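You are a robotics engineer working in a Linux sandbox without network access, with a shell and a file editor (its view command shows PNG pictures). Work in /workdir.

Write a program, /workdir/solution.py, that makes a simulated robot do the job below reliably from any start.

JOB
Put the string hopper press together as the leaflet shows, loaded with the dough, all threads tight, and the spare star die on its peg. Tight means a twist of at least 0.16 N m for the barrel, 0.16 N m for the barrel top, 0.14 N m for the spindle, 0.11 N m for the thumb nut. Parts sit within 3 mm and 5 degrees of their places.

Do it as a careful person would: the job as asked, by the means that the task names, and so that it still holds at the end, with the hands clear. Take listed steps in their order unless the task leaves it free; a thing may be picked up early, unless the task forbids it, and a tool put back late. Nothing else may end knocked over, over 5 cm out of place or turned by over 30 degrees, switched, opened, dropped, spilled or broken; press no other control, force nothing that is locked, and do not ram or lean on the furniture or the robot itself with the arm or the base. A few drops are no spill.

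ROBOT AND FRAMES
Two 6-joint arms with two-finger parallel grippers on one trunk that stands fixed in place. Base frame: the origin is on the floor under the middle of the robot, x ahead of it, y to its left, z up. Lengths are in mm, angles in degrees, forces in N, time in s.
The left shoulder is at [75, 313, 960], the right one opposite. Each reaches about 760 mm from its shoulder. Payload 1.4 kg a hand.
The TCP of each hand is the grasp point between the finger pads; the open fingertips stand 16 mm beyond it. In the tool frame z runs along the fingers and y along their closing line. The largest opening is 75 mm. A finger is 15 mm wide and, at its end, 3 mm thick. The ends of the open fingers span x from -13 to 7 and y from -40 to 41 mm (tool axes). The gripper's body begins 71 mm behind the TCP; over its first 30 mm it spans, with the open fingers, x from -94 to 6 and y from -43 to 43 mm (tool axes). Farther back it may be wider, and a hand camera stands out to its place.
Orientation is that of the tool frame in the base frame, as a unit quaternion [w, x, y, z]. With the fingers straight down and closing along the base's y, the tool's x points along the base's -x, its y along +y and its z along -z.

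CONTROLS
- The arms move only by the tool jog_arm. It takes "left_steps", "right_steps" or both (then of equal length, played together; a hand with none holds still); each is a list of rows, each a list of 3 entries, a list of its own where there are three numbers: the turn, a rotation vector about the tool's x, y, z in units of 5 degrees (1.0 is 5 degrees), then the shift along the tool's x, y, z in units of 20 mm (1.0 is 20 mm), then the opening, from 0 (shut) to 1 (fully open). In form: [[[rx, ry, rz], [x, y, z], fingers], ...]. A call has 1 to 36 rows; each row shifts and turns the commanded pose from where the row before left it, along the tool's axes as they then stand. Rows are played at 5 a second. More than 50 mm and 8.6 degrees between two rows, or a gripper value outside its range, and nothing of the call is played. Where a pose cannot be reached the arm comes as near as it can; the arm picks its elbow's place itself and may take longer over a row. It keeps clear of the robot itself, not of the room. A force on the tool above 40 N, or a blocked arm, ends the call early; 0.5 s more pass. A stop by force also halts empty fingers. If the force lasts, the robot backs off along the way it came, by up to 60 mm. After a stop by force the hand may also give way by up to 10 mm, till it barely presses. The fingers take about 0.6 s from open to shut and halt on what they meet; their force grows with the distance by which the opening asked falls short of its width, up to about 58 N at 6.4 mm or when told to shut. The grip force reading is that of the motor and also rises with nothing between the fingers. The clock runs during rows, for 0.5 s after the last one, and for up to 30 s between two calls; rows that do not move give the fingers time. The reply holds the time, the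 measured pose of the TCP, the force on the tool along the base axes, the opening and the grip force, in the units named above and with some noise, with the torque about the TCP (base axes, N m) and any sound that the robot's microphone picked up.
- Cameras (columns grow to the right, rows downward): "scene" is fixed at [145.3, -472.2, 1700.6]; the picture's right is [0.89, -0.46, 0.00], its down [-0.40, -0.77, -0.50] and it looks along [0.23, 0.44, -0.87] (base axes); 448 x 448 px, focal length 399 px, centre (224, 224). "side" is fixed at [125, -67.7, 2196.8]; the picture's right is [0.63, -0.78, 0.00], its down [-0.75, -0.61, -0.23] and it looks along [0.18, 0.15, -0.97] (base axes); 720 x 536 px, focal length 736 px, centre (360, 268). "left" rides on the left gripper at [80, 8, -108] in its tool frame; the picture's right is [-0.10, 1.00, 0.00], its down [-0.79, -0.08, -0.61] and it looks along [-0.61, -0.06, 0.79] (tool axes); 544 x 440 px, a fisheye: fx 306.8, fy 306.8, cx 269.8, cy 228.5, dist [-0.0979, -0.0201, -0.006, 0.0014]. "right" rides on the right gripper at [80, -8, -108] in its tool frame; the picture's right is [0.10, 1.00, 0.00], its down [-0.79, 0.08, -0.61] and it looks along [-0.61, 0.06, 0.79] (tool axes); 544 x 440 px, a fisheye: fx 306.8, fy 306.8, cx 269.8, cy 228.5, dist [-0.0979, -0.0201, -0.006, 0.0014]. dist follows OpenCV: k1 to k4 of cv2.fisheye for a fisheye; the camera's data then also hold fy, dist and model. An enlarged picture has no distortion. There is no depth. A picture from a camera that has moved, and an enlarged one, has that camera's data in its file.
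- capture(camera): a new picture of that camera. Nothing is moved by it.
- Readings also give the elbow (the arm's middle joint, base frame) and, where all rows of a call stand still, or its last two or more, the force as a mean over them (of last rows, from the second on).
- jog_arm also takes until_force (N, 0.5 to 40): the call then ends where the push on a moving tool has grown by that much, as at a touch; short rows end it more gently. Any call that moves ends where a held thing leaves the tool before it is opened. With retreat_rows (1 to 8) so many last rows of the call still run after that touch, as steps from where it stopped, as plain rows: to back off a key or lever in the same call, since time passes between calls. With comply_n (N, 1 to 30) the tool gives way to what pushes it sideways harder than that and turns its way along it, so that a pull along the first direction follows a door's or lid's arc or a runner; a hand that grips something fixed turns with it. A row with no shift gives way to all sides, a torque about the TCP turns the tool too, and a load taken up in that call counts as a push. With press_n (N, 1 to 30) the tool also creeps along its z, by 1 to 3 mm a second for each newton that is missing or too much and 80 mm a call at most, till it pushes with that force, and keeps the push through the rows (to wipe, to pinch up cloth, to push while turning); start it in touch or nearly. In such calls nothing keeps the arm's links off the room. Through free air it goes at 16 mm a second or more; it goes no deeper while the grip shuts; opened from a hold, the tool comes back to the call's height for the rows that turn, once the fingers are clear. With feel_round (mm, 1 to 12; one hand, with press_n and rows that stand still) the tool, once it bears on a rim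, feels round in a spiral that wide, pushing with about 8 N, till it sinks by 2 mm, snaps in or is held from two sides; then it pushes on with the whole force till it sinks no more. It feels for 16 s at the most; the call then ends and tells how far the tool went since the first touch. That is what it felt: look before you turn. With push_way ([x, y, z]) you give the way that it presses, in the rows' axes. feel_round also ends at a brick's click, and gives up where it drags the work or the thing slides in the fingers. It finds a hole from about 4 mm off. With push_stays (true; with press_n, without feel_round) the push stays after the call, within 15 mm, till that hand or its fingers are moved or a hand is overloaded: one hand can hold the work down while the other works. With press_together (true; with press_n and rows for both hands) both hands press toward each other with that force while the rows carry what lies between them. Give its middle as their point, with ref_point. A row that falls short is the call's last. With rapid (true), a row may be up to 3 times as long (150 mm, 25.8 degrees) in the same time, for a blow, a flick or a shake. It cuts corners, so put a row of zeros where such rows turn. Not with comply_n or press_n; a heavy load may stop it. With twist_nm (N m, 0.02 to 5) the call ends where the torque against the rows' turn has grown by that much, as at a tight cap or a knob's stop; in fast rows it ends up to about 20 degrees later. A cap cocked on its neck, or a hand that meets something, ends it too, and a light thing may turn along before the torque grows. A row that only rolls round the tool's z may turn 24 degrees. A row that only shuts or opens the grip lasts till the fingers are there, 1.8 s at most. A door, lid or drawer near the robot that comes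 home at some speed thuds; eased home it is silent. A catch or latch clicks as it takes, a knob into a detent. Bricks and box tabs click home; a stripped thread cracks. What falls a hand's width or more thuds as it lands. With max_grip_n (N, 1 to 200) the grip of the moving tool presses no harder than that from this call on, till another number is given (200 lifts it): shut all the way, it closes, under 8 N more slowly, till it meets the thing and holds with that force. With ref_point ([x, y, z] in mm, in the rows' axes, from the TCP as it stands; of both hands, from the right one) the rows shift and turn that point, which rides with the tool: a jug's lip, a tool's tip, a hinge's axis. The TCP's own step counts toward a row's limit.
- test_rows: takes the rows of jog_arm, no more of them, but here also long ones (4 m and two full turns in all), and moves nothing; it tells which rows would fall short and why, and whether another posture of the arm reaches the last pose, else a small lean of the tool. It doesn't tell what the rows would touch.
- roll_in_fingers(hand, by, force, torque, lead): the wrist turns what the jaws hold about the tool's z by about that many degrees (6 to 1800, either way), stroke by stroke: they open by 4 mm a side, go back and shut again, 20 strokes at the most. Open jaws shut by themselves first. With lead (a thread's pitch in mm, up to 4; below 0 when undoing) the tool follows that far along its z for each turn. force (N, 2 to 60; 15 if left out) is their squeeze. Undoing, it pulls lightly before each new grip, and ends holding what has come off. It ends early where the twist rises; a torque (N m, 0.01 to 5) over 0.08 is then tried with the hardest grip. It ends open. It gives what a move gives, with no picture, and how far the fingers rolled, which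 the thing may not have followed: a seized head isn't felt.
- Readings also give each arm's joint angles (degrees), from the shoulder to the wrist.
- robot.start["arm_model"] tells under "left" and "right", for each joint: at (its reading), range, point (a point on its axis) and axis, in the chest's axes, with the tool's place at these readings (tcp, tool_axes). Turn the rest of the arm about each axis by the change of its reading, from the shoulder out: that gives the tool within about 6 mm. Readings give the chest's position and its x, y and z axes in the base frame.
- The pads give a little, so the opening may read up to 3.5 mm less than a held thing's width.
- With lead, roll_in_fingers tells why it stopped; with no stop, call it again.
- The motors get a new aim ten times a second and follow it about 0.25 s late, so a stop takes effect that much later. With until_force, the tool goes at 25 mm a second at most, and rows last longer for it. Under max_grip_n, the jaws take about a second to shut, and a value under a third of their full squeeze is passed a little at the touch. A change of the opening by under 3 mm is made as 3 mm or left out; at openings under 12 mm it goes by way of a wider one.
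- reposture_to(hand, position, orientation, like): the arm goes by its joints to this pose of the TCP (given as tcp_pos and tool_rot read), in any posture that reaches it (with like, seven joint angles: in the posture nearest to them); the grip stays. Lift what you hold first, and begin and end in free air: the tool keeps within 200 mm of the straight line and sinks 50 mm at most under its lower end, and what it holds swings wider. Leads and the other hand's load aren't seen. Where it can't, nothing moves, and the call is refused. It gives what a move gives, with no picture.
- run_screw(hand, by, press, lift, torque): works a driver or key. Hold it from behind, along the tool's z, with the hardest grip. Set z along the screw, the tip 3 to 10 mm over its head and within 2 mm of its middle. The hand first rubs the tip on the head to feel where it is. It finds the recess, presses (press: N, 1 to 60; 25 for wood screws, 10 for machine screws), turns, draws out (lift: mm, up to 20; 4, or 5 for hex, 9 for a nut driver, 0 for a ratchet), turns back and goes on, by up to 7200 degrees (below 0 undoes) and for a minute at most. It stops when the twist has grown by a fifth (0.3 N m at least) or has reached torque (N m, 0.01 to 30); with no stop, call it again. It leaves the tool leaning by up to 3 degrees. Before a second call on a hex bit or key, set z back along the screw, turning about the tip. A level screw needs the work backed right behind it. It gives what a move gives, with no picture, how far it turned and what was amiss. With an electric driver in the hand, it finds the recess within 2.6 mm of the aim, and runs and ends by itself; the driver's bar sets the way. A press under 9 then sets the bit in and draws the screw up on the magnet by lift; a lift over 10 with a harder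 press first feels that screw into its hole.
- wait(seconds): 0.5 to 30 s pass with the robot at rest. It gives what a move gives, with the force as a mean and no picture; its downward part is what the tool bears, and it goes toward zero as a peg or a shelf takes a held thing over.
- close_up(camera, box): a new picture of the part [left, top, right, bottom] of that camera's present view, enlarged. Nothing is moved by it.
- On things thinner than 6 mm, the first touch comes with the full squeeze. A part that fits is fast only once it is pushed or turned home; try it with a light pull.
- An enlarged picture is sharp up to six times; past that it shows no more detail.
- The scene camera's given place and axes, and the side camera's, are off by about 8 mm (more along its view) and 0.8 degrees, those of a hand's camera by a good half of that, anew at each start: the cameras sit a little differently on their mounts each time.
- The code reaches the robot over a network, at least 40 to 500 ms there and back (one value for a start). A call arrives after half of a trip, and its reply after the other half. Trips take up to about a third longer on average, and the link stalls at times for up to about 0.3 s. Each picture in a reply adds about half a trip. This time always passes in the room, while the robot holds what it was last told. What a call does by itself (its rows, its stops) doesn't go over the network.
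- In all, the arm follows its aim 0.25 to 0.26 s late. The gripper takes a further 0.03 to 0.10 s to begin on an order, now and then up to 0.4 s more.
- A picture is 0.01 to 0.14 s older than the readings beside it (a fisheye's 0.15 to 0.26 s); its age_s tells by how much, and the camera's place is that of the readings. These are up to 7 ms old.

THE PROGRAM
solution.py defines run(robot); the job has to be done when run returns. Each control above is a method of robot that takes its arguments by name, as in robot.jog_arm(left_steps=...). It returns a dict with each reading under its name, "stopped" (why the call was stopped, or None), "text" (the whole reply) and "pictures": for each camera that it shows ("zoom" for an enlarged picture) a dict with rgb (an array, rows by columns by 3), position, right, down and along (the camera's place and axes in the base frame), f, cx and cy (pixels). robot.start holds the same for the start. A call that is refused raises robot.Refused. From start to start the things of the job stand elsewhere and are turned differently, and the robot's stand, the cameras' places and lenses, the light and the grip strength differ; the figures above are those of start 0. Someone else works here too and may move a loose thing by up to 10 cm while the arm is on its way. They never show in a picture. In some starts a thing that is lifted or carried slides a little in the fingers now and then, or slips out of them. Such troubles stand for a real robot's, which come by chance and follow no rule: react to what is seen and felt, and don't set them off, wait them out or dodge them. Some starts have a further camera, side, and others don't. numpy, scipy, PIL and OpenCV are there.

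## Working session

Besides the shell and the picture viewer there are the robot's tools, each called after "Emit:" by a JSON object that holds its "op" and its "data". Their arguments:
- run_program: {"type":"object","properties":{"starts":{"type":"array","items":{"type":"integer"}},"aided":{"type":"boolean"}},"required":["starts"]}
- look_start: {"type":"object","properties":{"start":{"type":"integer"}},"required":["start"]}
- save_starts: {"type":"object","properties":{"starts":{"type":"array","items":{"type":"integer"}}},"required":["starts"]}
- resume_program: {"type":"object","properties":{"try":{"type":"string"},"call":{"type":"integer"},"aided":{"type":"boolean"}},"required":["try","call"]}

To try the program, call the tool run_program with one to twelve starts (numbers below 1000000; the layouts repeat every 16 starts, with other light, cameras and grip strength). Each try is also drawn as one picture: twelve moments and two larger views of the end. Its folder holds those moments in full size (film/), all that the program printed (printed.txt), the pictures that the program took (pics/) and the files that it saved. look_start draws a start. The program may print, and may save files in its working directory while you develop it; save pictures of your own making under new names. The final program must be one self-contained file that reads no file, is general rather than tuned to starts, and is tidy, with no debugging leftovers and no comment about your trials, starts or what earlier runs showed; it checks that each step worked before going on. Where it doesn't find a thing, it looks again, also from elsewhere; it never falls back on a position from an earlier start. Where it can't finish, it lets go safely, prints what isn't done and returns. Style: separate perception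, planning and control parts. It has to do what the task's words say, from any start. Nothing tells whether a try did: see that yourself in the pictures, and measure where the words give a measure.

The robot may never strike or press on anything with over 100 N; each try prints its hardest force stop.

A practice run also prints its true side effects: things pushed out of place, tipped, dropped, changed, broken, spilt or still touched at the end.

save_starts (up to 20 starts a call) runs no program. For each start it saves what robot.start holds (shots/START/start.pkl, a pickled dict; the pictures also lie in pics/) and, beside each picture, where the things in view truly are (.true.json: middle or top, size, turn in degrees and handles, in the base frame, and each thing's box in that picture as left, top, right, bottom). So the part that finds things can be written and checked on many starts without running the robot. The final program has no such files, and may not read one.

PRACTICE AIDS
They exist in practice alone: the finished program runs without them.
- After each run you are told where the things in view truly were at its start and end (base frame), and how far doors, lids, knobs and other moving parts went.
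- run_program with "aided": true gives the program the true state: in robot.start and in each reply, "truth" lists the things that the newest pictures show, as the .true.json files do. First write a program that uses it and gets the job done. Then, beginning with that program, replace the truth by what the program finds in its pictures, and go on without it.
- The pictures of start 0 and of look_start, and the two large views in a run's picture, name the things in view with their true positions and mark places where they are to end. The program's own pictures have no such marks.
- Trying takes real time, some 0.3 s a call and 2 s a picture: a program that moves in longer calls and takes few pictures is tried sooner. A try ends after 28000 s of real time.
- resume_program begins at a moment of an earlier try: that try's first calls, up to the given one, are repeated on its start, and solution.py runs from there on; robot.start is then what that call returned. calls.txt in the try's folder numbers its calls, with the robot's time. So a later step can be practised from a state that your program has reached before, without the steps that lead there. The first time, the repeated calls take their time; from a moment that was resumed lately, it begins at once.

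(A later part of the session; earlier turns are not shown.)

```bash
cd /workdir && cat dev/tw.py; for s in 100 105 98; do n=$(grep "WATCH tighten spindle" runs/070_start$s/dev.log | tail -1 | sed 's/\[\([0-9]*\)\].*/\1/'); echo "== $s $n"; grep "swing<turn" runs/070_start$s/dev.log | awk -v n=$n '{k=substr($1,2,length($1)-2)+0} k<=n && k>n-45' | sed 's/ tip .*lag/ lag/; s/ b \[.*\] gap/ gap/' | cut -c1-200 | tail -22; done
```

```text
import sys,re,glob
for d in sys.argv[1:]:
    out=[];tw=[];idle=[]
    for l in open(d+'/dev.log'):
        m=re.search(r' m \[(.*), (.*), (.*)\]',l)
        if 'swing<turn' in l and m:
            mv=re.search(r'mv \[(.*?)\]',l).group(1).split()
            tw.append((float(m.group(3)),float(mv[5])))
        if 'WATCH tighten' in l and 'True' in l:
            name=l.split('WATCH tighten ')[1].split(' est')[0]
            big=[t for t,mv in tw if abs(mv)>25];small=[t for t,mv in tw[-14:] if abs(mv)<25]
            idl=sorted(big)[len(big)//2] if big else 0
            out.append('%s idle %.2f last %s'%(name,idl,' '.join('%.2f'%(t-idl) for t in small[-9:])));tw=[]
    print(d);print(*('   '+o for o in out),sep='\n')
== 100 573
[547] l swing<turn t995 lag [ 0.09 -0.46  0.58 -0.7  -0.28 -0.41] mv [ -0.14  -0.     0.06  -6.05  -0.19 -35.59] gap 22.9 40.7 f [ 2.9 -1.8  1.6] m [0.06, -0.06, 0.04]
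[553] l swing<turn t1003 lag [ 0.22  0.09 -0.07 -0.34 -0.28 -0.65] mv [-0.02  0.03 -0.   -0.4  -0.61 -3.59] gap 22.7 50.5 f [-0.3 -0.6 -0.3] m [0.13, 0.03, 0.05]
[554] l swing<turn t1004 lag [ 0.23  0.13 -0.13 -0.28 -0.22 -0.49] mv [ 0.1  -0.    0.03 -0.41 -0.59 -4.01] gap 22.7 49.9 f [-0.9 -0.   0.3] m [0.14, 0.09, 0.12]
[555] l swing<turn t1005 lag [ 0.14  0.1  -0.1  -0.18 -0.2  -0.84] mv [ 0.09  0.01 -0.01 -0.1  -0.19 -1.57] gap 22.7 50.6 f [-0.3 -0.4  0.1] m [0.11, 0.08, 0.06]
[556] l swing<turn t1006 lag [ 0.1   0.16 -0.15 -0.27 -0.39 -0.95] mv [ 0.22  0.01 -0.01 -0.31 -0.51 -3.72] gap 22.7 50.9 f [ 1.  -0.5  1. ] m [0.05, 0.14, 0.07]
[557] l swing<turn t1007 lag [ 0.18  0.2  -0.2  -0.17 -0.27 -0.7 ] mv [ 0.08  0.    0.02 -0.31 -0.73 -4.07] gap 22.7 50.3 f [-1.6  0.   0.5] m [0.18, 0.06, 0.07]
[558] l swing<turn t1008 lag [ 0.17  0.2  -0.23 -0.08 -0.21 -0.45] mv [ 0.15  0.03 -0.   -0.26 -0.67 -4.05] gap 22.7 51.2 f [-2.   0.6  0.3] m [0.13, 0.14, 0.05]
[559] l swing<turn t1010 lag [ 0.16  0.21 -0.24 -0.06 -0.25 -0.79] mv [ 0.16  0.04 -0.02 -0.14 -0.59 -3.46] gap 22.7 51.0 f [-4.5  1.8  0.2] m [0.21, 0.06, 0.06]
[560] l swing<turn t1011 lag [ 0.22  0.21 -0.21 -0.05 -0.19 -0.87] mv [ 0.11  0.03 -0.06 -0.08 -0.71 -3.72] gap 22.7 50.5 f [-1.8  0.7  0.1] m [0.24, 0.09, 0.11]
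[561] l swing<turn t1012 lag [ 0.25  0.2  -0.21  0.   -0.22 -0.87] mv [ 0.12  0.04 -0.03 -0.08 -0.62 -3.79] gap 22.7 50.6 f [-3.1  0.9 -0.2] m [0.17, 0.04, 0.14]
[562] l swing<turn t1013 lag [ 0.24  0.2  -0.21  0.11 -0.1  -1.14] mv [ 0.04 -0.02  0.01 -0.06 -0.34 -1.62] gap 22.7 50.7 f [-3.4  0.6 -0. ] m [0.28, 0.03, 0.14]
[563] l swing<turn t1014 lag [ 0.33  0.24 -0.24  0.13 -0.03 -1.15] mv [-0.01 -0.02  0.   -0.02 -0.4  -1.88] gap 22.7 50.3 f [-0.2 -1.2  0.1] m [0.34, 0.01, 0.22]
[564] l swing<turn t1016 lag [ 0.25  0.23 -0.24  0.14 -0.1  -1.24] mv [ 0.16  0.03 -0.01  0.01 -0.26 -1.8 ] gap 22.7 51.4 f [-4.1  1.  -0.1] m [0.15, -0.02, 0.22]
[565] l swing<turn t1017 lag [ 0.21  0.24 -0.25  0.16 -0.19 -1.42] mv [ 0.13 -0.   -0.   -0.   -0.23 -1.71] gap 22.7 50.1 f [-4.3  1.3 -0.2] m [0.08, -0.05, 0.28]
[566] l swing<turn t1018 lag [ 0.17  0.27 -0.26  0.22 -0.24 -1.52] mv [ 0.12 -0.01 -0.01 -0.02 -0.27 -1.78] gap 22.7 50.7 f [-1.3  0.4  0.1] m [0.11, 0.04, 0.27]
[567] l swing<turn t1019 lag [ 0.3   0.28 -0.29  0.27 -0.17 -1.83] mv [-0.05  0.01  0.01 -0.   -0.39 -1.58] gap 22.7 50.3 f [-1.3 -0.4  0.3] m [0.17, -0.07, 0.25]
[568] l swing<turn t1020 lag [ 0.21  0.25 -0.27  0.36 -0.2  -1.74] mv [ 0.17  0.04 -0.03 -0.04 -0.3  -1.99] gap 22.7 50.2 f [-1.8 -0.1  0. ] m [0.2, -0.05, 0.28]
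[569] l swing<turn t1022 lag [ 0.07  0.19 -0.21  0.42 -0.43 -1.69] mv [ 0.23  0.08 -0.08  0.01 -0.09 -1.94] gap 22.6 49.7 f [-4.7  2.2  0.2] m [0.06, -0.09, 0.27]
[570] l swing<turn t1023 lag [ 0.15  0.24 -0.22  0.51 -0.26 -1.36] mv [-0.   -0.04 -0.   -0.02 -0.49 -2.22] gap 22.4 49.2 f [ 0.2 -1.   0.5] m [0.2, 0.0, 0.19]
[571] l swing<turn t1024 lag [ 0.03  0.21 -0.22  0.61 -0.46 -1.8 ] mv [ 0.2   0.03 -0.02 -0.   -0.12 -1.45] gap 22.3 48.2 f [-2.2  0.9 -0.2] m [0.07, -0.06, 0.18]
[572] l swing<turn t1025 lag [ 0.06  0.2  -0.19  0.66 -0.37 -1.59] mv [ 0.04  0.03 -0.04  0.04 -0.4  -2.11] gap 22.2 47.8 f [-2.9  0.3  0.3] m [0.1, -0.12, 0.22]
[573] l swing<turn t1026 lag [-0.17  0.17 -0.13  0.42  0.14  0.26] mv [ 0.06 -0.02 -0.02  0.01  0.19  0.33] gap 22.2 47.7 f [ 1.9 -0.4  0.8] m [0.03, 0.09, -0.07]
== 105 553
[526] l swing<turn t953 lag [ 0.02 -0.24  0.36 -0.55 -0.2  -0.48] mv [  0.11  -0.49   0.75  -5.49  -2.1  -30.41] gap 22.4 50.9 f [ 3.8 -3.2  2.5] m [0.36, 0.23, 0.07]
[533] l swing<turn t962 lag [ 0.09 -0.05  0.09 -0.41 -0.24 -0.66] mv [ 0.07  0.04 -0.02 -0.36 -0.71 -3.6 ] gap 22.4 51.4 f [ 1.7 -1.6  1. ] m [0.24, 0.06, 0.08]
[534] l swing<turn t963 lag [ 0.04 -0.03  0.05 -0.34 -0.26 -0.61] mv [ 0.15 -0.01  0.05 -0.44 -0.6  -3.92] gap 22.4 51.7 f [ 1.2 -1.3  0.8] m [0.17, 0.06, 0.11]
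[535] l swing<turn t964 lag [-0.02  0.04 -0.02 -0.29 -0.38 -0.97] mv [ 0.19 -0.06  0.08 -0.36 -0.52 -3.49] gap 22.4 51.3 f [ 3.7 -2.1  2. ] m [0.22, 0.13, 0.07]
[536] l swing<turn t965 lag [ 0.16 -0.03  0.06 -0.31 -0.15 -0.81] mv [-0.06  0.08 -0.07 -0.24 -0.89 -4.01] gap 22.4 51.6 f [ 0.4 -0.8  0.7] m [0.39, 0.05, 0.02]
[537] l swing<turn t967 lag [ 0.18  0.01 -0.   -0.21 -0.29 -0.88] mv [ 0.09 -0.03  0.06 -0.31 -0.54 -3.76] gap 22.4 51.3 f [ 1.2 -1.5  1.2] m [0.34, 0.07, 0.14]
[538] l swing<turn t968 lag [ 0.   -0.04  0.03 -0.11 -0.25 -0.97] mv [ 0.2   0.06 -0.03 -0.07 -0.28 -1.82] gap 22.4 51.3 f [-0.7 -0.   0.1] m [0.24, 0.1, 0.11]
[539] l swing<turn t969 lag [ 0.18 -0.02  0.01 -0.15 -0.17 -0.79] mv [ 0.    0.    0.01 -0.2  -0.87 -4.  ] gap 22.4 51.5 f [-1.   0.3  0.3] m [0.31, 0.0, 0.13]
[540] l swing<turn t970 lag [ 0.05  0.03 -0.   -0.15 -0.34 -1.31] mv [ 0.25 -0.03  0.   -0.07 -0.53 -3.31] gap 22.4 51.3 f [-0.2 -0.3 -0.1] m [0.17, 0.11, 0.17]
[541] l swing<turn t971 lag [ 0.07 -0.    0.02 -0.09 -0.3  -1.65] mv [ 0.04  0.02 -0.02 -0.02 -0.31 -1.56] gap 22.4 51.7 f [ 0.1 -0.4  0.2] m [0.26, 0.06, 0.2]
[542] l swing<turn t973 lag [ 0.09  0.04 -0.03 -0.03 -0.26 -1.65] mv [ 0.05 -0.02  0.03 -0.07 -0.39 -1.91] gap 22.4 51.5 f [-0.3 -0.1  0. ] m [0.26, 0.08, 0.24]
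[543] l swing<turn t974 lag [ 0.08  0.02 -0.03 -0.01 -0.31 -1.61] mv [ 0.07  0.03 -0.01 -0.02 -0.3  -1.94] gap 22.4 51.5 f [-1.1  0.1 -0.4] m [0.33, 0.03, 0.19]
[544] l swing<turn t975 lag [ 0.07  0.04 -0.04  0.04 -0.34 -1.86] mv [ 0.07 -0.01  0.01 -0.04 -0.33 -1.66] gap 22.4 51.2 f [-0.9 -0.   0.3] m [0.25, 0.04, 0.25]
[545] l swing<turn t976 lag [ 0.06  0.04 -0.04  0.07 -0.32 -1.86] mv [ 0.07  0.01 -0.02 -0.01 -0.38 -1.91] gap 22.4 51.4 f [ 0.7 -0.8  1.2] m [0.25, 0.05, 0.27]
[546] l swing<turn t977 lag [ 0.05  0.05 -0.05  0.09 -0.36 -2.06] mv [ 0.07 -0.    0.    0.01 -0.31 -1.71] gap 22.4 51.2 f [ 0.5 -0.7  0.6] m [0.21, 0.04, 0.27]
[547] l swing<turn t979 lag [ 0.08  0.07 -0.08  0.21 -0.32 -1.98] mv [ 0.03 -0.01  0.01 -0.07 -0.4  -1.99] gap 22.4 50.8 f [-0.7  0.4 -0. ] m [0.23, 0.03, 0.25]
[548] l swing<turn t980 lag [ 0.08  0.09 -0.1   0.34 -0.29 -1.9 ] mv [ 0.06 -0.01  0.01 -0.07 -0.37 -1.99] gap 22.4 50.5 f [ 2.1 -1.8  0.9] m [0.24, 0.03, 0.26]
[549] l swing<turn t981 lag [ 0.1   0.08 -0.09  0.39 -0.22 -1.88] mv [ 0.05  0.03 -0.03  0.02 -0.42 -1.93] gap 22.4 49.4 f [-2.9  1.1  0.4] m [0.13, -0.12, 0.26]
[550] l swing<turn t982 lag [ 0.03  0.08 -0.1   0.45 -0.37 -2.23] mv [ 0.13  0.01 -0.01  0.02 -0.2  -1.56] gap 22.4 49.5 f [-1.9  1.3 -0. ] m [0.06, -0.07, 0.29]
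[551] l swing<turn t984 lag [ 0.05  0.05 -0.05  0.42 -0.32 -2.03] mv [ 0.05  0.05 -0.07  0.13 -0.4  -2.11] gap 22.4 49.7 f [-2.5  1.1 -0.1] m [0.08, -0.11, 0.28]
[552] l swing<turn t985 lag [ 0.08  0.05 -0.06  0.45 -0.26 -2.13] mv [ 0.03  0.01 -0.01  0.08 -0.4  -1.81] gap 22.4 50.0 f [-3.9  1.9 -0.3] m [0.14, -0.12, 0.27]
[553] l swing<turn t986 lag [-0.02  0.    0.01  0.29  0.3  -0.2 ] mv [-0.02 -0.   -0.   -0.09  0.2   0.27] gap 22.4 49.7 f [-1.4  0.8  0.1] m [-0.01, -0.01, 0.02]
== 98 568
[547] l swing<turn t1026 lag [-0.04  0.11 -0.01 -0.36 -0.31 -0.75] mv [ 0.17 -0.01  0.04 -0.34 -0.6  -3.9 ] gap 22.9 45.1 f [ 5.8 -3.9  4.4] m [0.21, 0.1, 0.1]
[548] l swing<turn t1028 lag [ 0.13  0.09  0.01 -0.35 -0.21 -0.81] mv [-0.05  0.03 -0.02 -0.25 -0.73 -3.79] gap 22.9 45.6 f [-1.6  0.2  0.4] m [0.3, 0.0, 0.12]
[549] l swing<turn t1029 lag [-0.01  0.11 -0.01 -0.3  -0.4  -0.98] mv [ 0.23 -0.01  0.02 -0.23 -0.47 -3.69] gap 22.9 45.4 f [ 0.6 -1.1  1.3] m [0.14, 0.08, 0.16]
[550] l swing<turn t1030 lag [ 0.03  0.08 -0.01 -0.2  -0.25 -0.99] mv [ 0.    0.03 -0.01 -0.08 -0.38 -1.91] gap 22.9 45.4 f [-2.6  0.6 -0.2] m [0.19, -0.05, 0.15]
[551] l swing<turn t1031 lag [ 0.02  0.04  0.05 -0.24 -0.28 -1.19] mv [ 0.06  0.04 -0.06 -0.02 -0.31 -1.72] gap 22.9 45.3 f [-4.   1.7 -0.3] m [0.12, -0.05, 0.14]
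[552] l swing<turn t1032 lag [-0.02  0.08  0.05 -0.27 -0.43 -1.36] mv [ 0.17 -0.02 -0.   -0.15 -0.62 -3.67] gap 22.9 45.3 f [ 3.1 -2.7  1.8] m [0.13, 0.08, 0.22]
[553] l swing<turn t1034 lag [ 0.01  0.04  0.06 -0.23 -0.31 -1.57] mv [-0.01  0.04 -0.02  0.01 -0.36 -1.71] gap 22.9 44.8 f [-5.4  2.8 -0.5] m [0.18, -0.02, 0.23]
[554] l swing<turn t1035 lag [ 0.03  0.04  0.04 -0.19 -0.3  -1.51] mv [ 0.04  0.    0.02 -0.06 -0.36 -1.97] gap 22.9 45.3 f [-4.2  1.9 -0.4] m [0.18, -0.04, 0.24]
[555] l swing<turn t1036 lag [ 0.03  0.03  0.05 -0.16 -0.37 -1.91] mv [ 0.05  0.02 -0.02 -0.03 -0.27 -1.52] gap 22.9 45.1 f [-6.2  3.1 -0.7] m [0.19, -0.09, 0.28]
[556] l swing<turn t1037 lag [ 0.05  0.04  0.04 -0.13 -0.4  -1.81] mv [ 0.03  0.01 -0.02 -0.02 -0.31 -2.02] gap 22.9 44.7 f [-2.6  0.5 -0. ] m [0.17, -0.06, 0.26]
[557] l swing<turn t1039 lag [ 0.07  0.04  0.02 -0.1  -0.36 -1.91] mv [ 0.04  0.01  0.01 -0.01 -0.38 -1.81] gap 22.9 45.7 f [-3.6  1.2  0.1] m [0.15, -0.02, 0.28]
[558] l swing<turn t1040 lag [ 0.09  0.08 -0.01 -0.09 -0.28 -1.77] mv [ 0.03 -0.03  0.02  0.03 -0.42 -2.06] gap 22.9 44.9 f [-3.   0.9  0.1] m [0.2, -0.04, 0.31]
[559] l swing<turn t1041 lag [ 0.09  0.09 -0.03 -0.06 -0.34 -1.95] mv [ 0.06  0.    0.01  0.   -0.27 -1.74] gap 22.9 45.1 f [-2.2  0.3 -0. ] m [0.08, -0.06, 0.31]
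[560] l swing<turn t1042 lag [ 0.11  0.1  -0.05 -0.03 -0.29 -1.98] mv [ 0.04 -0.    0.    0.03 -0.39 -1.88] gap 22.9 44.8 f [-4.9  2.2 -0.8] m [0.15, -0.12, 0.29]
[561] l swing<turn t1044 lag [ 0.09  0.11 -0.06  0.06 -0.32 -2.19] mv [ 0.07 -0.   -0.   -0.03 -0.31 -1.71] gap 22.9 44.8 f [-1.5  0.1  0.4] m [0.1, -0.05, 0.34]
[562] l swing<turn t1045 lag [ 0.03  0.13 -0.06  0.17 -0.43 -2.2 ] mv [ 0.12 -0.01 -0.02 -0.03 -0.22 -1.91] gap 22.9 44.3 f [ 1.6 -1.6  1.6] m [0.16, 0.09, 0.32]
[563] l swing<turn t1046 lag [ 0.15  0.11 -0.04  0.28 -0.19 -2.03] mv [-0.07  0.04 -0.03 -0.02 -0.57 -2.1 ] gap 22.6 43.9 f [-3.   1.1 -1.5] m [0.2, 0.01, 0.28]
[564] l swing<turn t1047 lag [ 0.13  0.13 -0.1   0.44 -0.11 -1.59] mv [ 0.07 -0.01  0.04 -0.06 -0.41 -2.36] gap 22.6 42.9 f [-2.6  0.8 -0.5] m [0.15, 0.0, 0.23]
[565] l swing<turn t1049 lag [ 0.01  0.05 -0.01  0.44 -0.09 -1.41] mv [ 0.18  0.08 -0.09  0.11 -0.35 -2.1 ] gap 22.6 53.6 f [-4.7  2.4 -1.6] m [0.01, -0.09, 0.2]
[566] l swing<turn t1050 lag [ 0.06  0.07 -0.03  0.56 -0.12 -1.95] mv [ 0.01 -0.    0.    0.01 -0.29 -1.38] gap 22.2 53.2 f [-3.7  1.4 -0.3] m [0.09, -0.08, 0.29]
[567] l swing<turn t1051 lag [ 0.08  0.08 -0.05  0.63 -0.07 -2.34] mv [ 0.03  0.01 -0.02  0.07 -0.37 -1.53] gap 22.2 52.6 f [-4.   1.2 -0.3] m [0.1, -0.1, 0.35]
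[568] l swing<turn t1053 lag [ 0.09  0.04  0.02  0.37  0.55 -0.35] mv [-0.11 -0.01 -0.   -0.07  0.11  0.22] gap 22.2 53.0 f [-1.1  0.4  0.2] m [0.02, -0.03, 0.03]
```

```bash
cd /workdir; ls; wc -l src/*.py
```

```text
__pycache__
dev
pics
runs
shots
solution.py
src
start0
    25 src/00_head.py
   307 src/10_geometry.py
   208 src/20_models.py
    41 src/25_chain.py
   262 src/30_fit.py
   167 src/32_search.py
   103 src/34_reckon.py
   296 src/36_world.py
   395 src/40_plan.py
   313 src/50_arm.py
   588 src/60_job.py
  2705 total
```

```bash
cd /workdir; cat src/00_head.py src/60_job.py
```

```text
"""Puts the string hopper press together as its leaflet shows.

Lengths are in mm, angles in degrees, forces in N. Poses are 4 x 4 matrices; a twist is a
shift followed by a rotation vector, both along the base axes.
"""

from contextlib import suppress
from copy import copy
from dataclasses import dataclass, replace
from functools import cache, cached_property
from itertools import product

import cv2
import numpy as np
from scipy.optimize import LinearConstraint, milp
from scipy.spatial import ConvexHull, QhullError
from scipy.spatial.transform import Rotation


class Trouble(Exception):
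    """A step did not work out."""


# What the calculations raise if a picture or a reading makes no sense.
MISREADINGS = (ValueError, QhullError, cv2.error)


# ======================================================================
# Control: the job
# ======================================================================

# Looks at the stand from which an arm learns its errors: distance, turn, tilt and roll.
LESSONS = ((290, 0, 10, 0), (250, 55, 5, 0), (330, 25, 30, 12), (250, -55, 5, 0),
           (330, -25, 30, -12), (220, 0, 20, 0))
# Places to look for parts from: ahead, aside of the stand's first place, and the hand's turn.
SURVEY_SPOTS = ((470, 265, 0), (470, 200, 25), (520, 320, -25), (380, 265, 0), (400, 60, 0))
# The tray on which each part is looked for first.
TRAYS = {kind: "left" if kind in (STAR_DIE, BRASS_DIE, DOUGH, TOP) else "right" for kind in PARTS}
ATTEMPTS = 14
DRAG = 11.0             # about what it takes to slide the stand
SCREW_PUSH = 2.0
LAST_STRETCH = 45.0     # the end of a thread, which is turned in small steps
FIRM_TWIST = 1.8 * max(kind.tight for kind in PARTS)


class Job:
    """Does the leaflet's steps one by one, and checks each by sight or by feel."""

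    def __init__(self, robot):
        self.robot = robot
        chest = pose(robot.start["chest position"])
        reckoner = Reckoner({side: Chain(robot.start["arm_model"][side], chest) for side in SIDES})
        self.arms = {side: Arm(robot, side, reckoner) for side in SIDES}
        self.world = World(reckoner)
        self.middle = 0.0       # the y of the stand as it was found, between the two trays
        self.parked = set()
        self.working = self.arms[SIDES[0]]      # the arm that has moved last

    # Getting about

    def travel(self, arm, joints):
        """Takes the arm through free air to a posture."""
        if joints is None:
            raise Trouble("a pose is out of reach")
        self.parked.discard(arm)
        self.working = arm
        arm.relax()
        arm.follow(free_path(self.world, arm, joints))

    @staticmethod
    def slide(arm, goal, speed=12.0, whole=True):
        """Takes the hand straight to a pose."""
        arm.follow(straight_path(arm, goal, whole=whole), speed)

    def park(self, arm):
        yaw = 25 * np.sign(arm.foot[1])
        tip = arm.foot * (1, 1, 0) + 270 * heading(yaw) + UP * (self.world.table + 230)
        if arm not in self.parked:
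            self.travel(arm, reach(arm, hand_pose(tip, yaw, 10)))
            self.parked.add(arm)

    def make_room(self, arm):
        """Takes the other arm out of this one's way."""
        for other in self.arms.values():
            if other is not arm:
                self.park(other)

    def nearer_arm(self):
        return min(self.arms.values(), key=lambda arm: norm(arm.foot - self.world.stand[:3, 3]))

    def back_out(self, arm, distance=30.0):
        """Draws the open hand back along its fingers."""
        self.slide(arm, backed(arm.tool, distance), whole=False)

    # Getting to know the table

    def spot_stand(self):
        """Finds the stand roughly, in the pictures at hand or else from new places."""
        world, pictures = self.world, self.robot.start["pictures"]
        frame = world.find_stand(
            *(View(picture) for name, picture in pictures.items() if name not in SIDES),
            *(arm.place_view(View(pictures[side])) for side, arm in self.arms.items()))
        for arm in self.arms.values():
            if frame is None:
                self.travel(arm, vantage(world, arm, np.array([480, 0, world.table]), 400))
                frame = world.find_stand(arm.look())
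                self.park(arm)
        if frame is None:
            raise Trouble("the stand is not to be seen")
        world.reckoner.put_stand(frame)

    def see_press(self, arm, points, doubted=None, slide=4.0):
        """Looks at the press and corrects the hand's pose by it, searching for it if need be."""
        world = self.world
        view = arm.look(points if not arm.held else np.vstack([points, *arm.load().hulls()]))
        if arm.held and not fit_hold(arm, view, [world.press()]):
            raise Trouble(f"the {arm.held.name} is not to be seen in the hand")
        if world.fix_hand(arm, view, doubted, slide):
            return view
        view = arm.look() if view.dist is None else view
        if world.fix_hand(arm, view, doubted, slide, world.find_stand(view)):
            return view
        raise Trouble("the stand is not to be seen")

    def learn_arm(self, arm):
        """Looks at the stand from several sides, which shows the arm's and the camera's errors."""
        world, mounted, learnt = self.world, False, 0
        fingers = np.vstack([finger_cut(i, FULL_GAP, side) for i in (0, 1) for side in (-1, 1)])
        arm.asked_gap = FULL_GAP
        self.make_room(arm)
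        for distance, *stance in LESSONS:
            with suppress(Trouble):
                plate = apply(world.stand, (PLATE[0], 0, 30))
                self.travel(arm, vantage(world, arm, plate, distance, *stance))
                mounted = mounted or fit_camera_mount(arm, arm.look(apply(arm.tool, 1.2 * fingers)))
                if mounted and not learnt:
                    view = arm.look()
                    world.fix_hand(arm, view, slide=20, guess=world.find_stand(view))
                if mounted:
                    corners = np.vstack(world.press().hulls())
                    self.see_press(arm, corners, slide=8 if learnt > 2 else 20)
                    learnt += 1
        if learnt < 3:
            raise Trouble(f"the {arm.side} arm could not be measured")

    def survey(self, arm, kinds, upset=None):
        """Looks over the table from one place after another till these parts are found.

        Doubtful sightings are enlarged, as are those of a part that may have fallen over.
        """
        world, side = self.world, np.sign(arm.foot[1])
        for x, y, turn in SURVEY_SPOTS:
            point = np.array([x, self.middle + side * y, world.table])
            joints = vantage(world, arm, point, 370, side * turn, tilt=5, below=24)
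            if joints is None:
                continue
            self.travel(arm, joints)
            view = arm.look()
            world.map_bare_table(view)
            world.find_parts(view, upset)
            for kind in kinds:
                if kind in world.loose and (kind is upset or not world.knows(kind)):
                    points = around(apply(world.loose[kind], UP * kind.height / 2),
                                    max(kind.radius, kind.height / 2) + 20)
                    if view.shows(points).all() and arm.frame(points):
                        world.examine(arm.look(points), kind, upset)
            if all(map(world.knows, kinds)):
                return

    def look_round(self, arm):
        """Looks at the table before the stand, and at the tray on this arm's side."""
        world = self.world
        self.travel(arm, vantage(world, arm, world.stand[:3, 3] - (110, 0, 0), 370, 0, 0, 0, 20))
        world.map_bare_table(arm.look())
        self.survey(arm, [kind for kind in PARTS if TRAYS[kind] == arm.side])

    def prepare(self):
        self.persist("to find the stand", self.spot_stand)
        self.middle = self.world.stand[1, 3]
        for arm in self.arms.values():
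            self.persist(f"to measure the {arm.side} arm", self.learn_arm, arm)
            self.persist("to find the parts", self.look_round, arm)

    def hover_over_ring(self, arm):
        """Brings the open hand over the stand's ring. Returns its bearing and its tilt."""
        world = self.world
        for _ in range(3):
            tip = apply(world.stand, UP * STAND.grip.height)
            yaws = rate_yaws(arm, tip)
            _, yaw, tilt = min(((*best_yaw(world, arm, tip, yaws, tilt, FULL_GAP, 35), tilt)
                                for tilt in range(10, 50, 5)), key=lambda item: item[0])
            if yaw is None:
                raise Trouble("the stand cannot be reached")
            self.travel(arm, reach(arm, hand_pose(tip + UP * 30, yaw, tilt)))
            self.see_press(arm, around(tip, 70))
            if norm(apply(world.stand, UP * STAND.grip.height) - tip) < 10:
                return yaw, tilt
        raise Trouble("the stand is not where it was")

    def drag_stand(self):
        """Takes the stand by its ring and slides it over the table."""
        world, arm = self.world, self.nearer_arm()
        arm.asked_gap = FULL_GAP
        self.make_room(arm)
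        yaw, tilt = self.hover_over_ring(arm)
        shift = plan_drag(world, self.arms)
        if shift is None:
            return
        # The fingers reach round the ring a little, so that the pull wedges it between them.
        behind = -8 * heading(yaw) * (heading(yaw) @ unit(shift))
        goal = hand_pose(apply(world.stand, UP * STAND.grip.height) + behind, yaw, tilt)
        self.slide(arm, shifted(goal, UP * 6))
        arm.settle(goal, FINGERTIP, across=2, height=1.5)
        if arm.close(STAND.grip):
            grasp = inverse(arm.tool) @ world.stand
            path = straight_path(arm, shifted(arm.tool, shift), 18, whole=False)
            arm.pull(path, DRAG * unit(shift))
            world.reckoner.put_stand(arm.tool @ grasp)
        arm.set_gap(FULL_GAP)
        self.back_out(arm, 40)
        self.see_press(arm, around(apply(world.stand, UP * 40), 90), slide=8)

    def draw_stand_near(self):
        """Slides the stand toward the robot, where both hands can work on it from above."""
        with suppress(Trouble):
            for _ in range(4):
                if plan_drag(self.world, self.arms) is not None:
                    self.persist("to slide the stand", self.drag_stand)

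    # Taking a part

    def see_part(self, arm, kind, *slides):
        """Finds a loose part exactly, if it lies within one of these distances of where it was."""
        world, before = self.world, self.world.loose[kind]
        points = np.vstack(Group(kind.shapes, before).hulls())
        for slide in slides:
            view = arm.look(np.vstack([points + slide + 3, points - slide - 3]))
            if world.fix_part(view, kind, slide):
                if has_fallen(world.loose[kind]) != has_fallen(before):
                    raise Trouble(f"the {kind.name} lies the other way up")
                return
        world.rethink(view, kind)
        raise Trouble(f"the {kind.name} is not as it was")

    def locate(self, kind):
        """Searches the table for a part, however it lies, on its own tray first."""
        for arm in sorted(self.arms.values(), key=lambda arm: arm.side != TRAYS[kind]):
            if not self.world.knows(kind):
                self.make_room(arm)
                self.survey(arm, [kind], kind)
        if kind not in self.world.loose:
            if kind in self.world.homes:    # it may be in the press, which the next attempt checks
                self.world.fitted[kind] = upright(*kind.seat)
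            raise Trouble(f"the {kind.name} is not to be seen")

    def take(self, kind, arm, yaw, tilt):
        """Picks a part up."""
        world, grip = self.world, grip_on(kind, self.world.loose[kind])
        hover = hover_height(kind, grip)
        world.tried.append((world.loose[kind][:3, 3], yaw))

        def grasp(above=0.0):
            return shifted(grasp_pose(kind, world.loose[kind], yaw, tilt), UP * above)

        self.make_room(arm)
        arm.asked_gap = grip.opening
        self.travel(arm, reach(arm, grasp(hover)))
        self.see_part(arm, kind, 10, 40)
        arm.settle(grasp(hover), FINGERTIP, across=3, height=8, lean=3)
        self.slide(arm, grasp(1.0))
        for _ in range(3):
            arm.settle(grasp(), FINGERTIP, across=1.3, height=grip.leeway, rounds=8)
            self.see_part(arm, kind, 3)
            miss = arm.miss(grasp(), FINGERTIP)
            if norm(miss[:2]) < 2.0 and abs(miss[2]) < grip.leeway + 0.5:
                break
        if not arm.close(grip):
            raise Trouble(f"the fingers did not close on the {kind.name}")
        frame = world.remove(kind)
        arm.take_hold(kind, frame)
        place = footing(kind, frame)
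        arm.source = place, hand_yaw(arm.tool), tilt if has_fallen(frame) else None
        self.slide(arm, shifted(arm.tool, UP * (35 if kind.holder else 18)), whole=False)

    def put_back(self, arm):
        """Sets the held part down on the table."""
        if not arm.held:
            return
        kind, goal = arm.held, resting_pose(arm, *arm.source)
        standing = not has_fallen(goal @ arm.hold)
        self.travel(arm, reach(arm, shifted(goal, UP * 35)))
        for level in (26, 1) if kind.holder and standing else (6, 1):
            self.slide(arm, shifted(goal, UP * level), speed=6)
            arm.settle(shifted(goal, UP * level), arm.hold[:3, 3], across=0.8, rounds=8)
        if arm.source[2] is None:
            self.world.restore(kind, righted(goal @ arm.hold))
        self.let_go(arm)

    def let_go(self, arm):
        arm.held = None
        arm.set_gap(arm.grip.width + 10)
        self.back_out(arm)

    # Bringing it to its seat

    def over_seat(self, kind, level):
        """The point over a part's seat at this height from the table."""
        return apply(self.world.stand, (*kind.seat[:2], level))

    def level(self, arm):
        """The height of the held part's underside from the table."""
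        return arm.load().position[2] - self.world.table

    def bring(self, arm):
        """Carries the part to some way over its mouth. Returns the hand's bearing there."""
        world, kind = self.world, arm.held
        tilt = hand_tilt(carrying_pose(arm, arm.load().position, hand_yaw(arm.tool)))
        for _ in range(3):
            point = self.over_seat(kind, kind.mouth + RISE)
            yaw = plan_seating(world, arm, kind, tilt)[1]
            if yaw is None:
                break
            self.travel(arm, reach(arm, carrying_pose(arm, point, yaw)))
            self.see_press(arm, around(self.over_seat(kind, kind.mouth - 20), 70))
            if norm(self.over_seat(kind, kind.mouth + RISE) - point) < 8:
                world.tried.append((point, yaw))
                return yaw
        raise Trouble(f"the {kind.name} cannot be brought to its place")

    def line_up(self, arm, yaw, mouth, above=4.0, falling=False):
        """Holds the part so that sinking, or falling, takes it to a mouth. Tells if it is so."""
        kind = arm.held

        def goal(level):
            way = -UP if falling else arm.sinking(arm.hold[:3, 3])[0]
            return carrying_pose(arm, self.over_seat(kind, mouth) - way * (level - mouth), yaw)

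        if abs(self.level(arm) - mouth - above) > 3:
            self.slide(arm, goal(mouth + above + 1))
        for _ in range(5):
            arm.settle(goal(mouth + above), arm.hold[:3, 3], across=2.5, height=1.8, rounds=6)
            level = max(self.level(arm), mouth + 1)
            arm.settle(goal(level), arm.hold[:3, 3], 0.75 * kind.play, 3, 3, rounds=8)
            self.see_press(arm, around(self.over_seat(kind, mouth), 50), slide=0)
            miss = arm.miss(goal(self.level(arm)), arm.hold[:3, 3])
            if norm(miss[:2]) < kind.play or (self.level(arm) < mouth - 1 and not falling):
                return True
        return False

    def enter(self, arm, yaw, mouth, depth):
        """Lowers the part by some depth into or over a mouth, again and again till it goes."""
        kind = arm.held
        for turn in (0, 0, 4, -4, 8, -8):
            self.line_up(arm, yaw + turn, mouth)
            check(arm.sink(self.level(arm) - mouth + depth + 1.5))
            self.see_press(arm, around(self.over_seat(kind, mouth), 50), slide=0)
            if self.level(arm) < mouth - 0.45 * depth:
                return
            check(arm.sink(-4))
        raise Trouble(f"the {kind.name} does not go in")

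    def put_in(self, arm, yaw):
        """Takes the part from over its mouth down to where it is let go or its thread begins."""
        kind = arm.held
        if kind is BRASS_DIE:
            # The fingers cannot follow it into its recess, so it falls the last little way.
            over_tips = (arm.load().position - apply(arm.tool, FINGERTIP))[2]
            if not self.line_up(arm, yaw, kind.mouth + max(over_tips, 0), 2.5, falling=True):
                raise Trouble(f"the {kind.name} does not come to rest over its recess")
            return
        self.enter(arm, yaw, kind.mouth, min(kind.mouth - kind.release, 6))
        if kind is HANDLE:
            self.enter(arm, yaw, SQUARE_MOUTH, SQUARE_MOUTH - kind.release)
        elif self.level(arm) > kind.release + 2.5:
            point = self.over_seat(kind, kind.release)
            self.slide(arm, carrying_pose(arm, point, hand_yaw(arm.tool)), speed=6)

    def place(self, arm):
        """Puts the held part in, starts its thread if it has one, and lets go."""
        self.put_in(arm, self.bring(arm))
        self.count_in(arm, self.start_thread(arm) if arm.held.pitch else 0.0)
        self.let_go(arm)

    def count_in(self, arm, advance=0.0):
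        """Counts the held part as in its seat, or as this far down its thread."""
        kind = arm.held
        level = kind.release - advance if kind.pitch else kind.seat[2]
        facing = yaw_of(inverse(self.world.stand) @ arm.load().pose)
        self.world.fitted[kind] = upright(*kind.seat[:2], level, facing)

    def confirm(self, arm, kind):
        """Looks whether a part that was let go lies in its seat, from other sides if in doubt."""
        world, point, places = self.world, self.over_seat(kind, kind.release), []
        for turn in (None, 30, -30):
            with suppress(Trouble):
                if turn:
                    self.travel(arm, vantage(world, arm, point, 240, turn, below=6))
                view = self.see_press(arm, around(point, 60), kind)
                place, seated = world.find_in_seat(view, kind)
                if seated:
                    return
                places.append(place)
        if not places:
            raise Trouble("the press is not to be seen")
        world.unseat(kind, next((place for place in places if place is not None), None))
        raise Trouble(f"the {kind.name} is not in its seat")

    # Threads

    def turn(self, arm, aim, angle, pitch=0.0, push=0.0, **options):
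        """Turns the hand about the press's axis, from the pose it aims at, along a thread.

        Returns the new aim and the angle that was turned, which is less after a stop.
        """
        def screwed(by):
            return shifted(turned(aim, UP * by, self.world.stand[:3, 3]), UP * by * pitch / 360)

        angles = np.linspace(0, angle, 2 + int(abs(angle) / 8))
        if arm.swing([screwed(by) for by in angles], push, **options):
            angle = angle / 2 + wrap(hand_yaw(arm.tool) - hand_yaw(aim) - angle / 2)
        return screwed(angle), angle

    def start_thread(self, arm):
        """Gives the held part its first stroke. Returns how far down that takes it."""
        kind = arm.held
        aim = carrying_pose(arm, self.over_seat(kind, kind.release), hand_yaw(arm.tool))
        stroke = max(stroke_range(self.world, arm, aim)[0], -LONGEST_STROKE)
        angle = self.turn(arm, aim, stroke, kind.pitch, SCREW_PUSH, twist_nm=0.15)[1]
        if not arm.feels() or angle > 0.5 * stroke:
            raise Trouble(f"the {kind.name} does not take its thread")
        arm.relax()
        return -angle * kind.pitch / 360

    def grip_point(self, kind):
        return apply(self.world.stand @ self.world.fitted[kind], UP * kind.twirl.height)

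    def see_thread(self, arm, kind):
        view = self.see_press(arm, around(self.grip_point(kind) - UP * 20, 60), kind)
        if not self.world.fix_height(view, kind):
            raise Trouble(f"the {kind.name} is not to be seen on its thread")

    def wind(self, arm, kind, yaw, tilt):
        """Turns the open hand round a part on its thread to a bearing."""
        tip = self.grip_point(kind) + UP * 3 * (kind is NUT)
        now = hand_yaw(arm.tool), hand_tilt(arm.tool)
        straight = outward(arm, tip)
        change = np.array([wrap(yaw - straight) - wrap(now[0] - straight), tilt - now[1]])
        shares = np.linspace(0, 1, 2 + int(norm(change) / 8))
        check(arm.swing([hand_pose(tip, *(now + share * change)) for share in shares]))

    def grip_anew(self, arm, kind, yaw, tilt, look):
        """Winds the open hand back and grips a part on its thread."""
        arm.relax()
        self.wind(arm, kind, yaw, tilt)
        if look:
            self.see_thread(arm, kind)
        arm.settle(hand_pose(self.grip_point(kind), yaw, tilt), FINGERTIP, across=2.5,
                   height=kind.twirl.leeway + 1, lean=3, rounds=4)
        if not arm.close(kind.twirl):
            raise Trouble(f"the fingers did not close on the {kind.name}")

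    def tighten(self, arm, kind, stroke, idle):
        """Turns on in small steps till the twist is firm, or as firm as grip and stand allow.

        idle is what the twist reads in free turning. Tells if the part is tight.
        """
        aim, twists = arm.tool, [0.0]
        while stroke < 0:
            aim, angle = self.turn(arm, aim, -4 if twists[-1] < 0.06 else -2, kind.pitch)
            stroke -= min(angle, -1)
            twists.append(arm.twist - idle)
            reached = np.convolve(twists, (0.5, 0.5), "valid")
            yielding = len(reached) > 8 and reached[-6:].max() < reached[:-6].max() + 0.02
            if reached[-1] > FIRM_TWIST or (yielding and reached.max() > 1.3 * kind.tight):
                self.turn(arm, aim, 1.5, kind.pitch)
                return True
        return False

    def run_down(self, arm, kind, running, tightening):
        """Turns a part down its thread stroke by stroke, and tightens it.

        Each of the two kinds of stroke has a tilt and two end bearings. The tightening begins
        where the part is nearly home, or where the strokes stall.
        """
        frame, idle, stalls = self.world.fitted[kind], [], 0
        for count in range(60):
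            left = (frame[2, 3] - kind.seat[2]) * 360 / kind.pitch - LAST_STRETCH
            loose = left > 10 and stalls < 2
            tilt, low, high = running if loose else tightening
            if not loose:
                high = min(high, (low + high) / 2 + 40)
            self.grip_anew(arm, kind, high, tilt, look=count % 4 == 3)
            if loose:
                stroke = max(low - high, -left)
                angle = self.turn(arm, arm.tool, stroke, kind.pitch, twist_nm=0.15)[1]
                frame[2, 3] += angle * kind.pitch / 360
                tight, stalls = False, 0 if angle == stroke else stalls + 1
                if not stalls:
                    idle.append(arm.twist)
            else:
                tight, stalls = self.tighten(arm, kind, low - high, np.median(idle or [0.08])), 0
            arm.set_gap(kind.twirl.width + 14)
            if tight:
                frame[2, 3] = kind.seat[2]
                return
        raise Trouble(f"the {kind.name} does not get tight")

    def screw_home(self, kind):
        """Screws a part that has taken its thread home with the nearer arm."""
        world, arm, hover = self.world, self.nearer_arm(), hover_height(kind, kind.twirl)
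        running, tightening = (plan_strokes(world, arm, self.grip_point(kind), wanted, hover)
                               for wanted in (180, 60))
        stance = outward(arm, self.grip_point(kind)), running[0]
        self.make_room(arm)
        arm.asked_gap = kind.twirl.opening
        self.travel(arm, reach(arm, backed(hand_pose(self.grip_point(kind), *stance), hover)))
        self.see_thread(arm, kind)
        self.slide(arm, hand_pose(self.grip_point(kind) + UP * 2, *stance))
        self.run_down(arm, kind, running, tightening)
        self.wind(arm, kind, *stance)
        self.back_out(arm, 20)
        self.confirm(arm, kind)
        if kind is SPINDLE:
            world.fix_square(arm.look(around(self.over_seat(kind, HANDLE.seat[2]), 25)))
        with suppress(Trouble):
            self.back_out(arm, hover - 15)

    # The job as a whole

    def step_back(self, arm):
        """Brings the hand into free air after a mishap. A part that is still held stays so."""
        if arm in self.parked:
            return
        arm.relax()
        if arm.held and not arm.feels():
            if norm((arm.load().position - self.over_seat(arm.held, 0))[:2]) < 15:
                self.count_in(arm)      # it may have fallen in, which the next attempt checks
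            arm.held = None
        with suppress(Trouble):
            if arm.held:
                arm.mishaps += 1
                rise = np.clip(arm.held.mouth + 10 - self.level(arm), 5, 50)
                self.slide(arm, shifted(arm.tool, UP * rise), whole=False)
            else:
                arm.set_gap(max(arm.asked_gap, arm.gap + 10))
                self.back_out(arm)

    def persist(self, aim, step, *arguments):
        """Does a step, and after a mishap does it again."""
        for attempt in range(1, ATTEMPTS + 1):
            try:
                return step(*arguments)
            except (Trouble, self.robot.Refused, *MISREADINGS) as trouble:
                print(f"Attempt {attempt} {aim} failed: {trouble}.")
                self.step_back(self.working)
        raise Trouble(f"it was not possible {aim}")

    def get_hold_of(self, kind):
        """Returns the arm that holds a part. After two mishaps the part is taken anew.

        A part that has fallen over is first set up again.
        """
        world, arms = self.world, self.arms.values()
        if self.working.mishaps > 1:
            self.put_back(self.working)
        for _ in range(5):
            if self.working.held:
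                return self.working
            if kind not in world.loose:
                self.locate(kind)
            grasp = plan_grasp(world, arms, kind)
            if grasp:
                self.take(kind, *grasp)
            else:
                grasp, release = plan_righting(world, arms, kind)
                self.take(kind, *grasp)
                self.working.source = release
                self.put_back(self.working)
        raise Trouble(f"the {kind.name} does not stay upright")

    def fit(self, kind):
        """Fits one part, going on from wherever a mishap has left it."""
        placed = kind in self.world.fitted
        if not placed:
            self.place(self.get_hold_of(kind))
        if placed or not kind.pitch:
            self.confirm(self.working, kind)
        if kind.pitch:
            self.screw_home(kind)

    def withdraw(self):
        """Sets down what is still held, and takes the hands clear."""
        for arm in (self.working, *self.arms.values()):
            with suppress(Trouble):
                self.persist("to set a part down", self.put_back, arm)
            with suppress(Trouble):
                self.persist("to take a hand clear", self.park, arm)


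def run(robot):
    """Does the job, or as much of it as can be done."""
    job, open_parts = Job(robot), list(PARTS)
    try:
        job.prepare()
        job.draw_stand_near()
        while open_parts:
            job.world.tried.clear()
            job.persist(f"to fit the {open_parts[0].name}", job.fit, open_parts[0])
            del open_parts[0]
        print("The press is together, and the star die is on its peg.")
    except Trouble as trouble:
        print(f"Stopped: {trouble}. Not done:", ", ".join(kind.name for kind in open_parts))
    job.withdraw()
```

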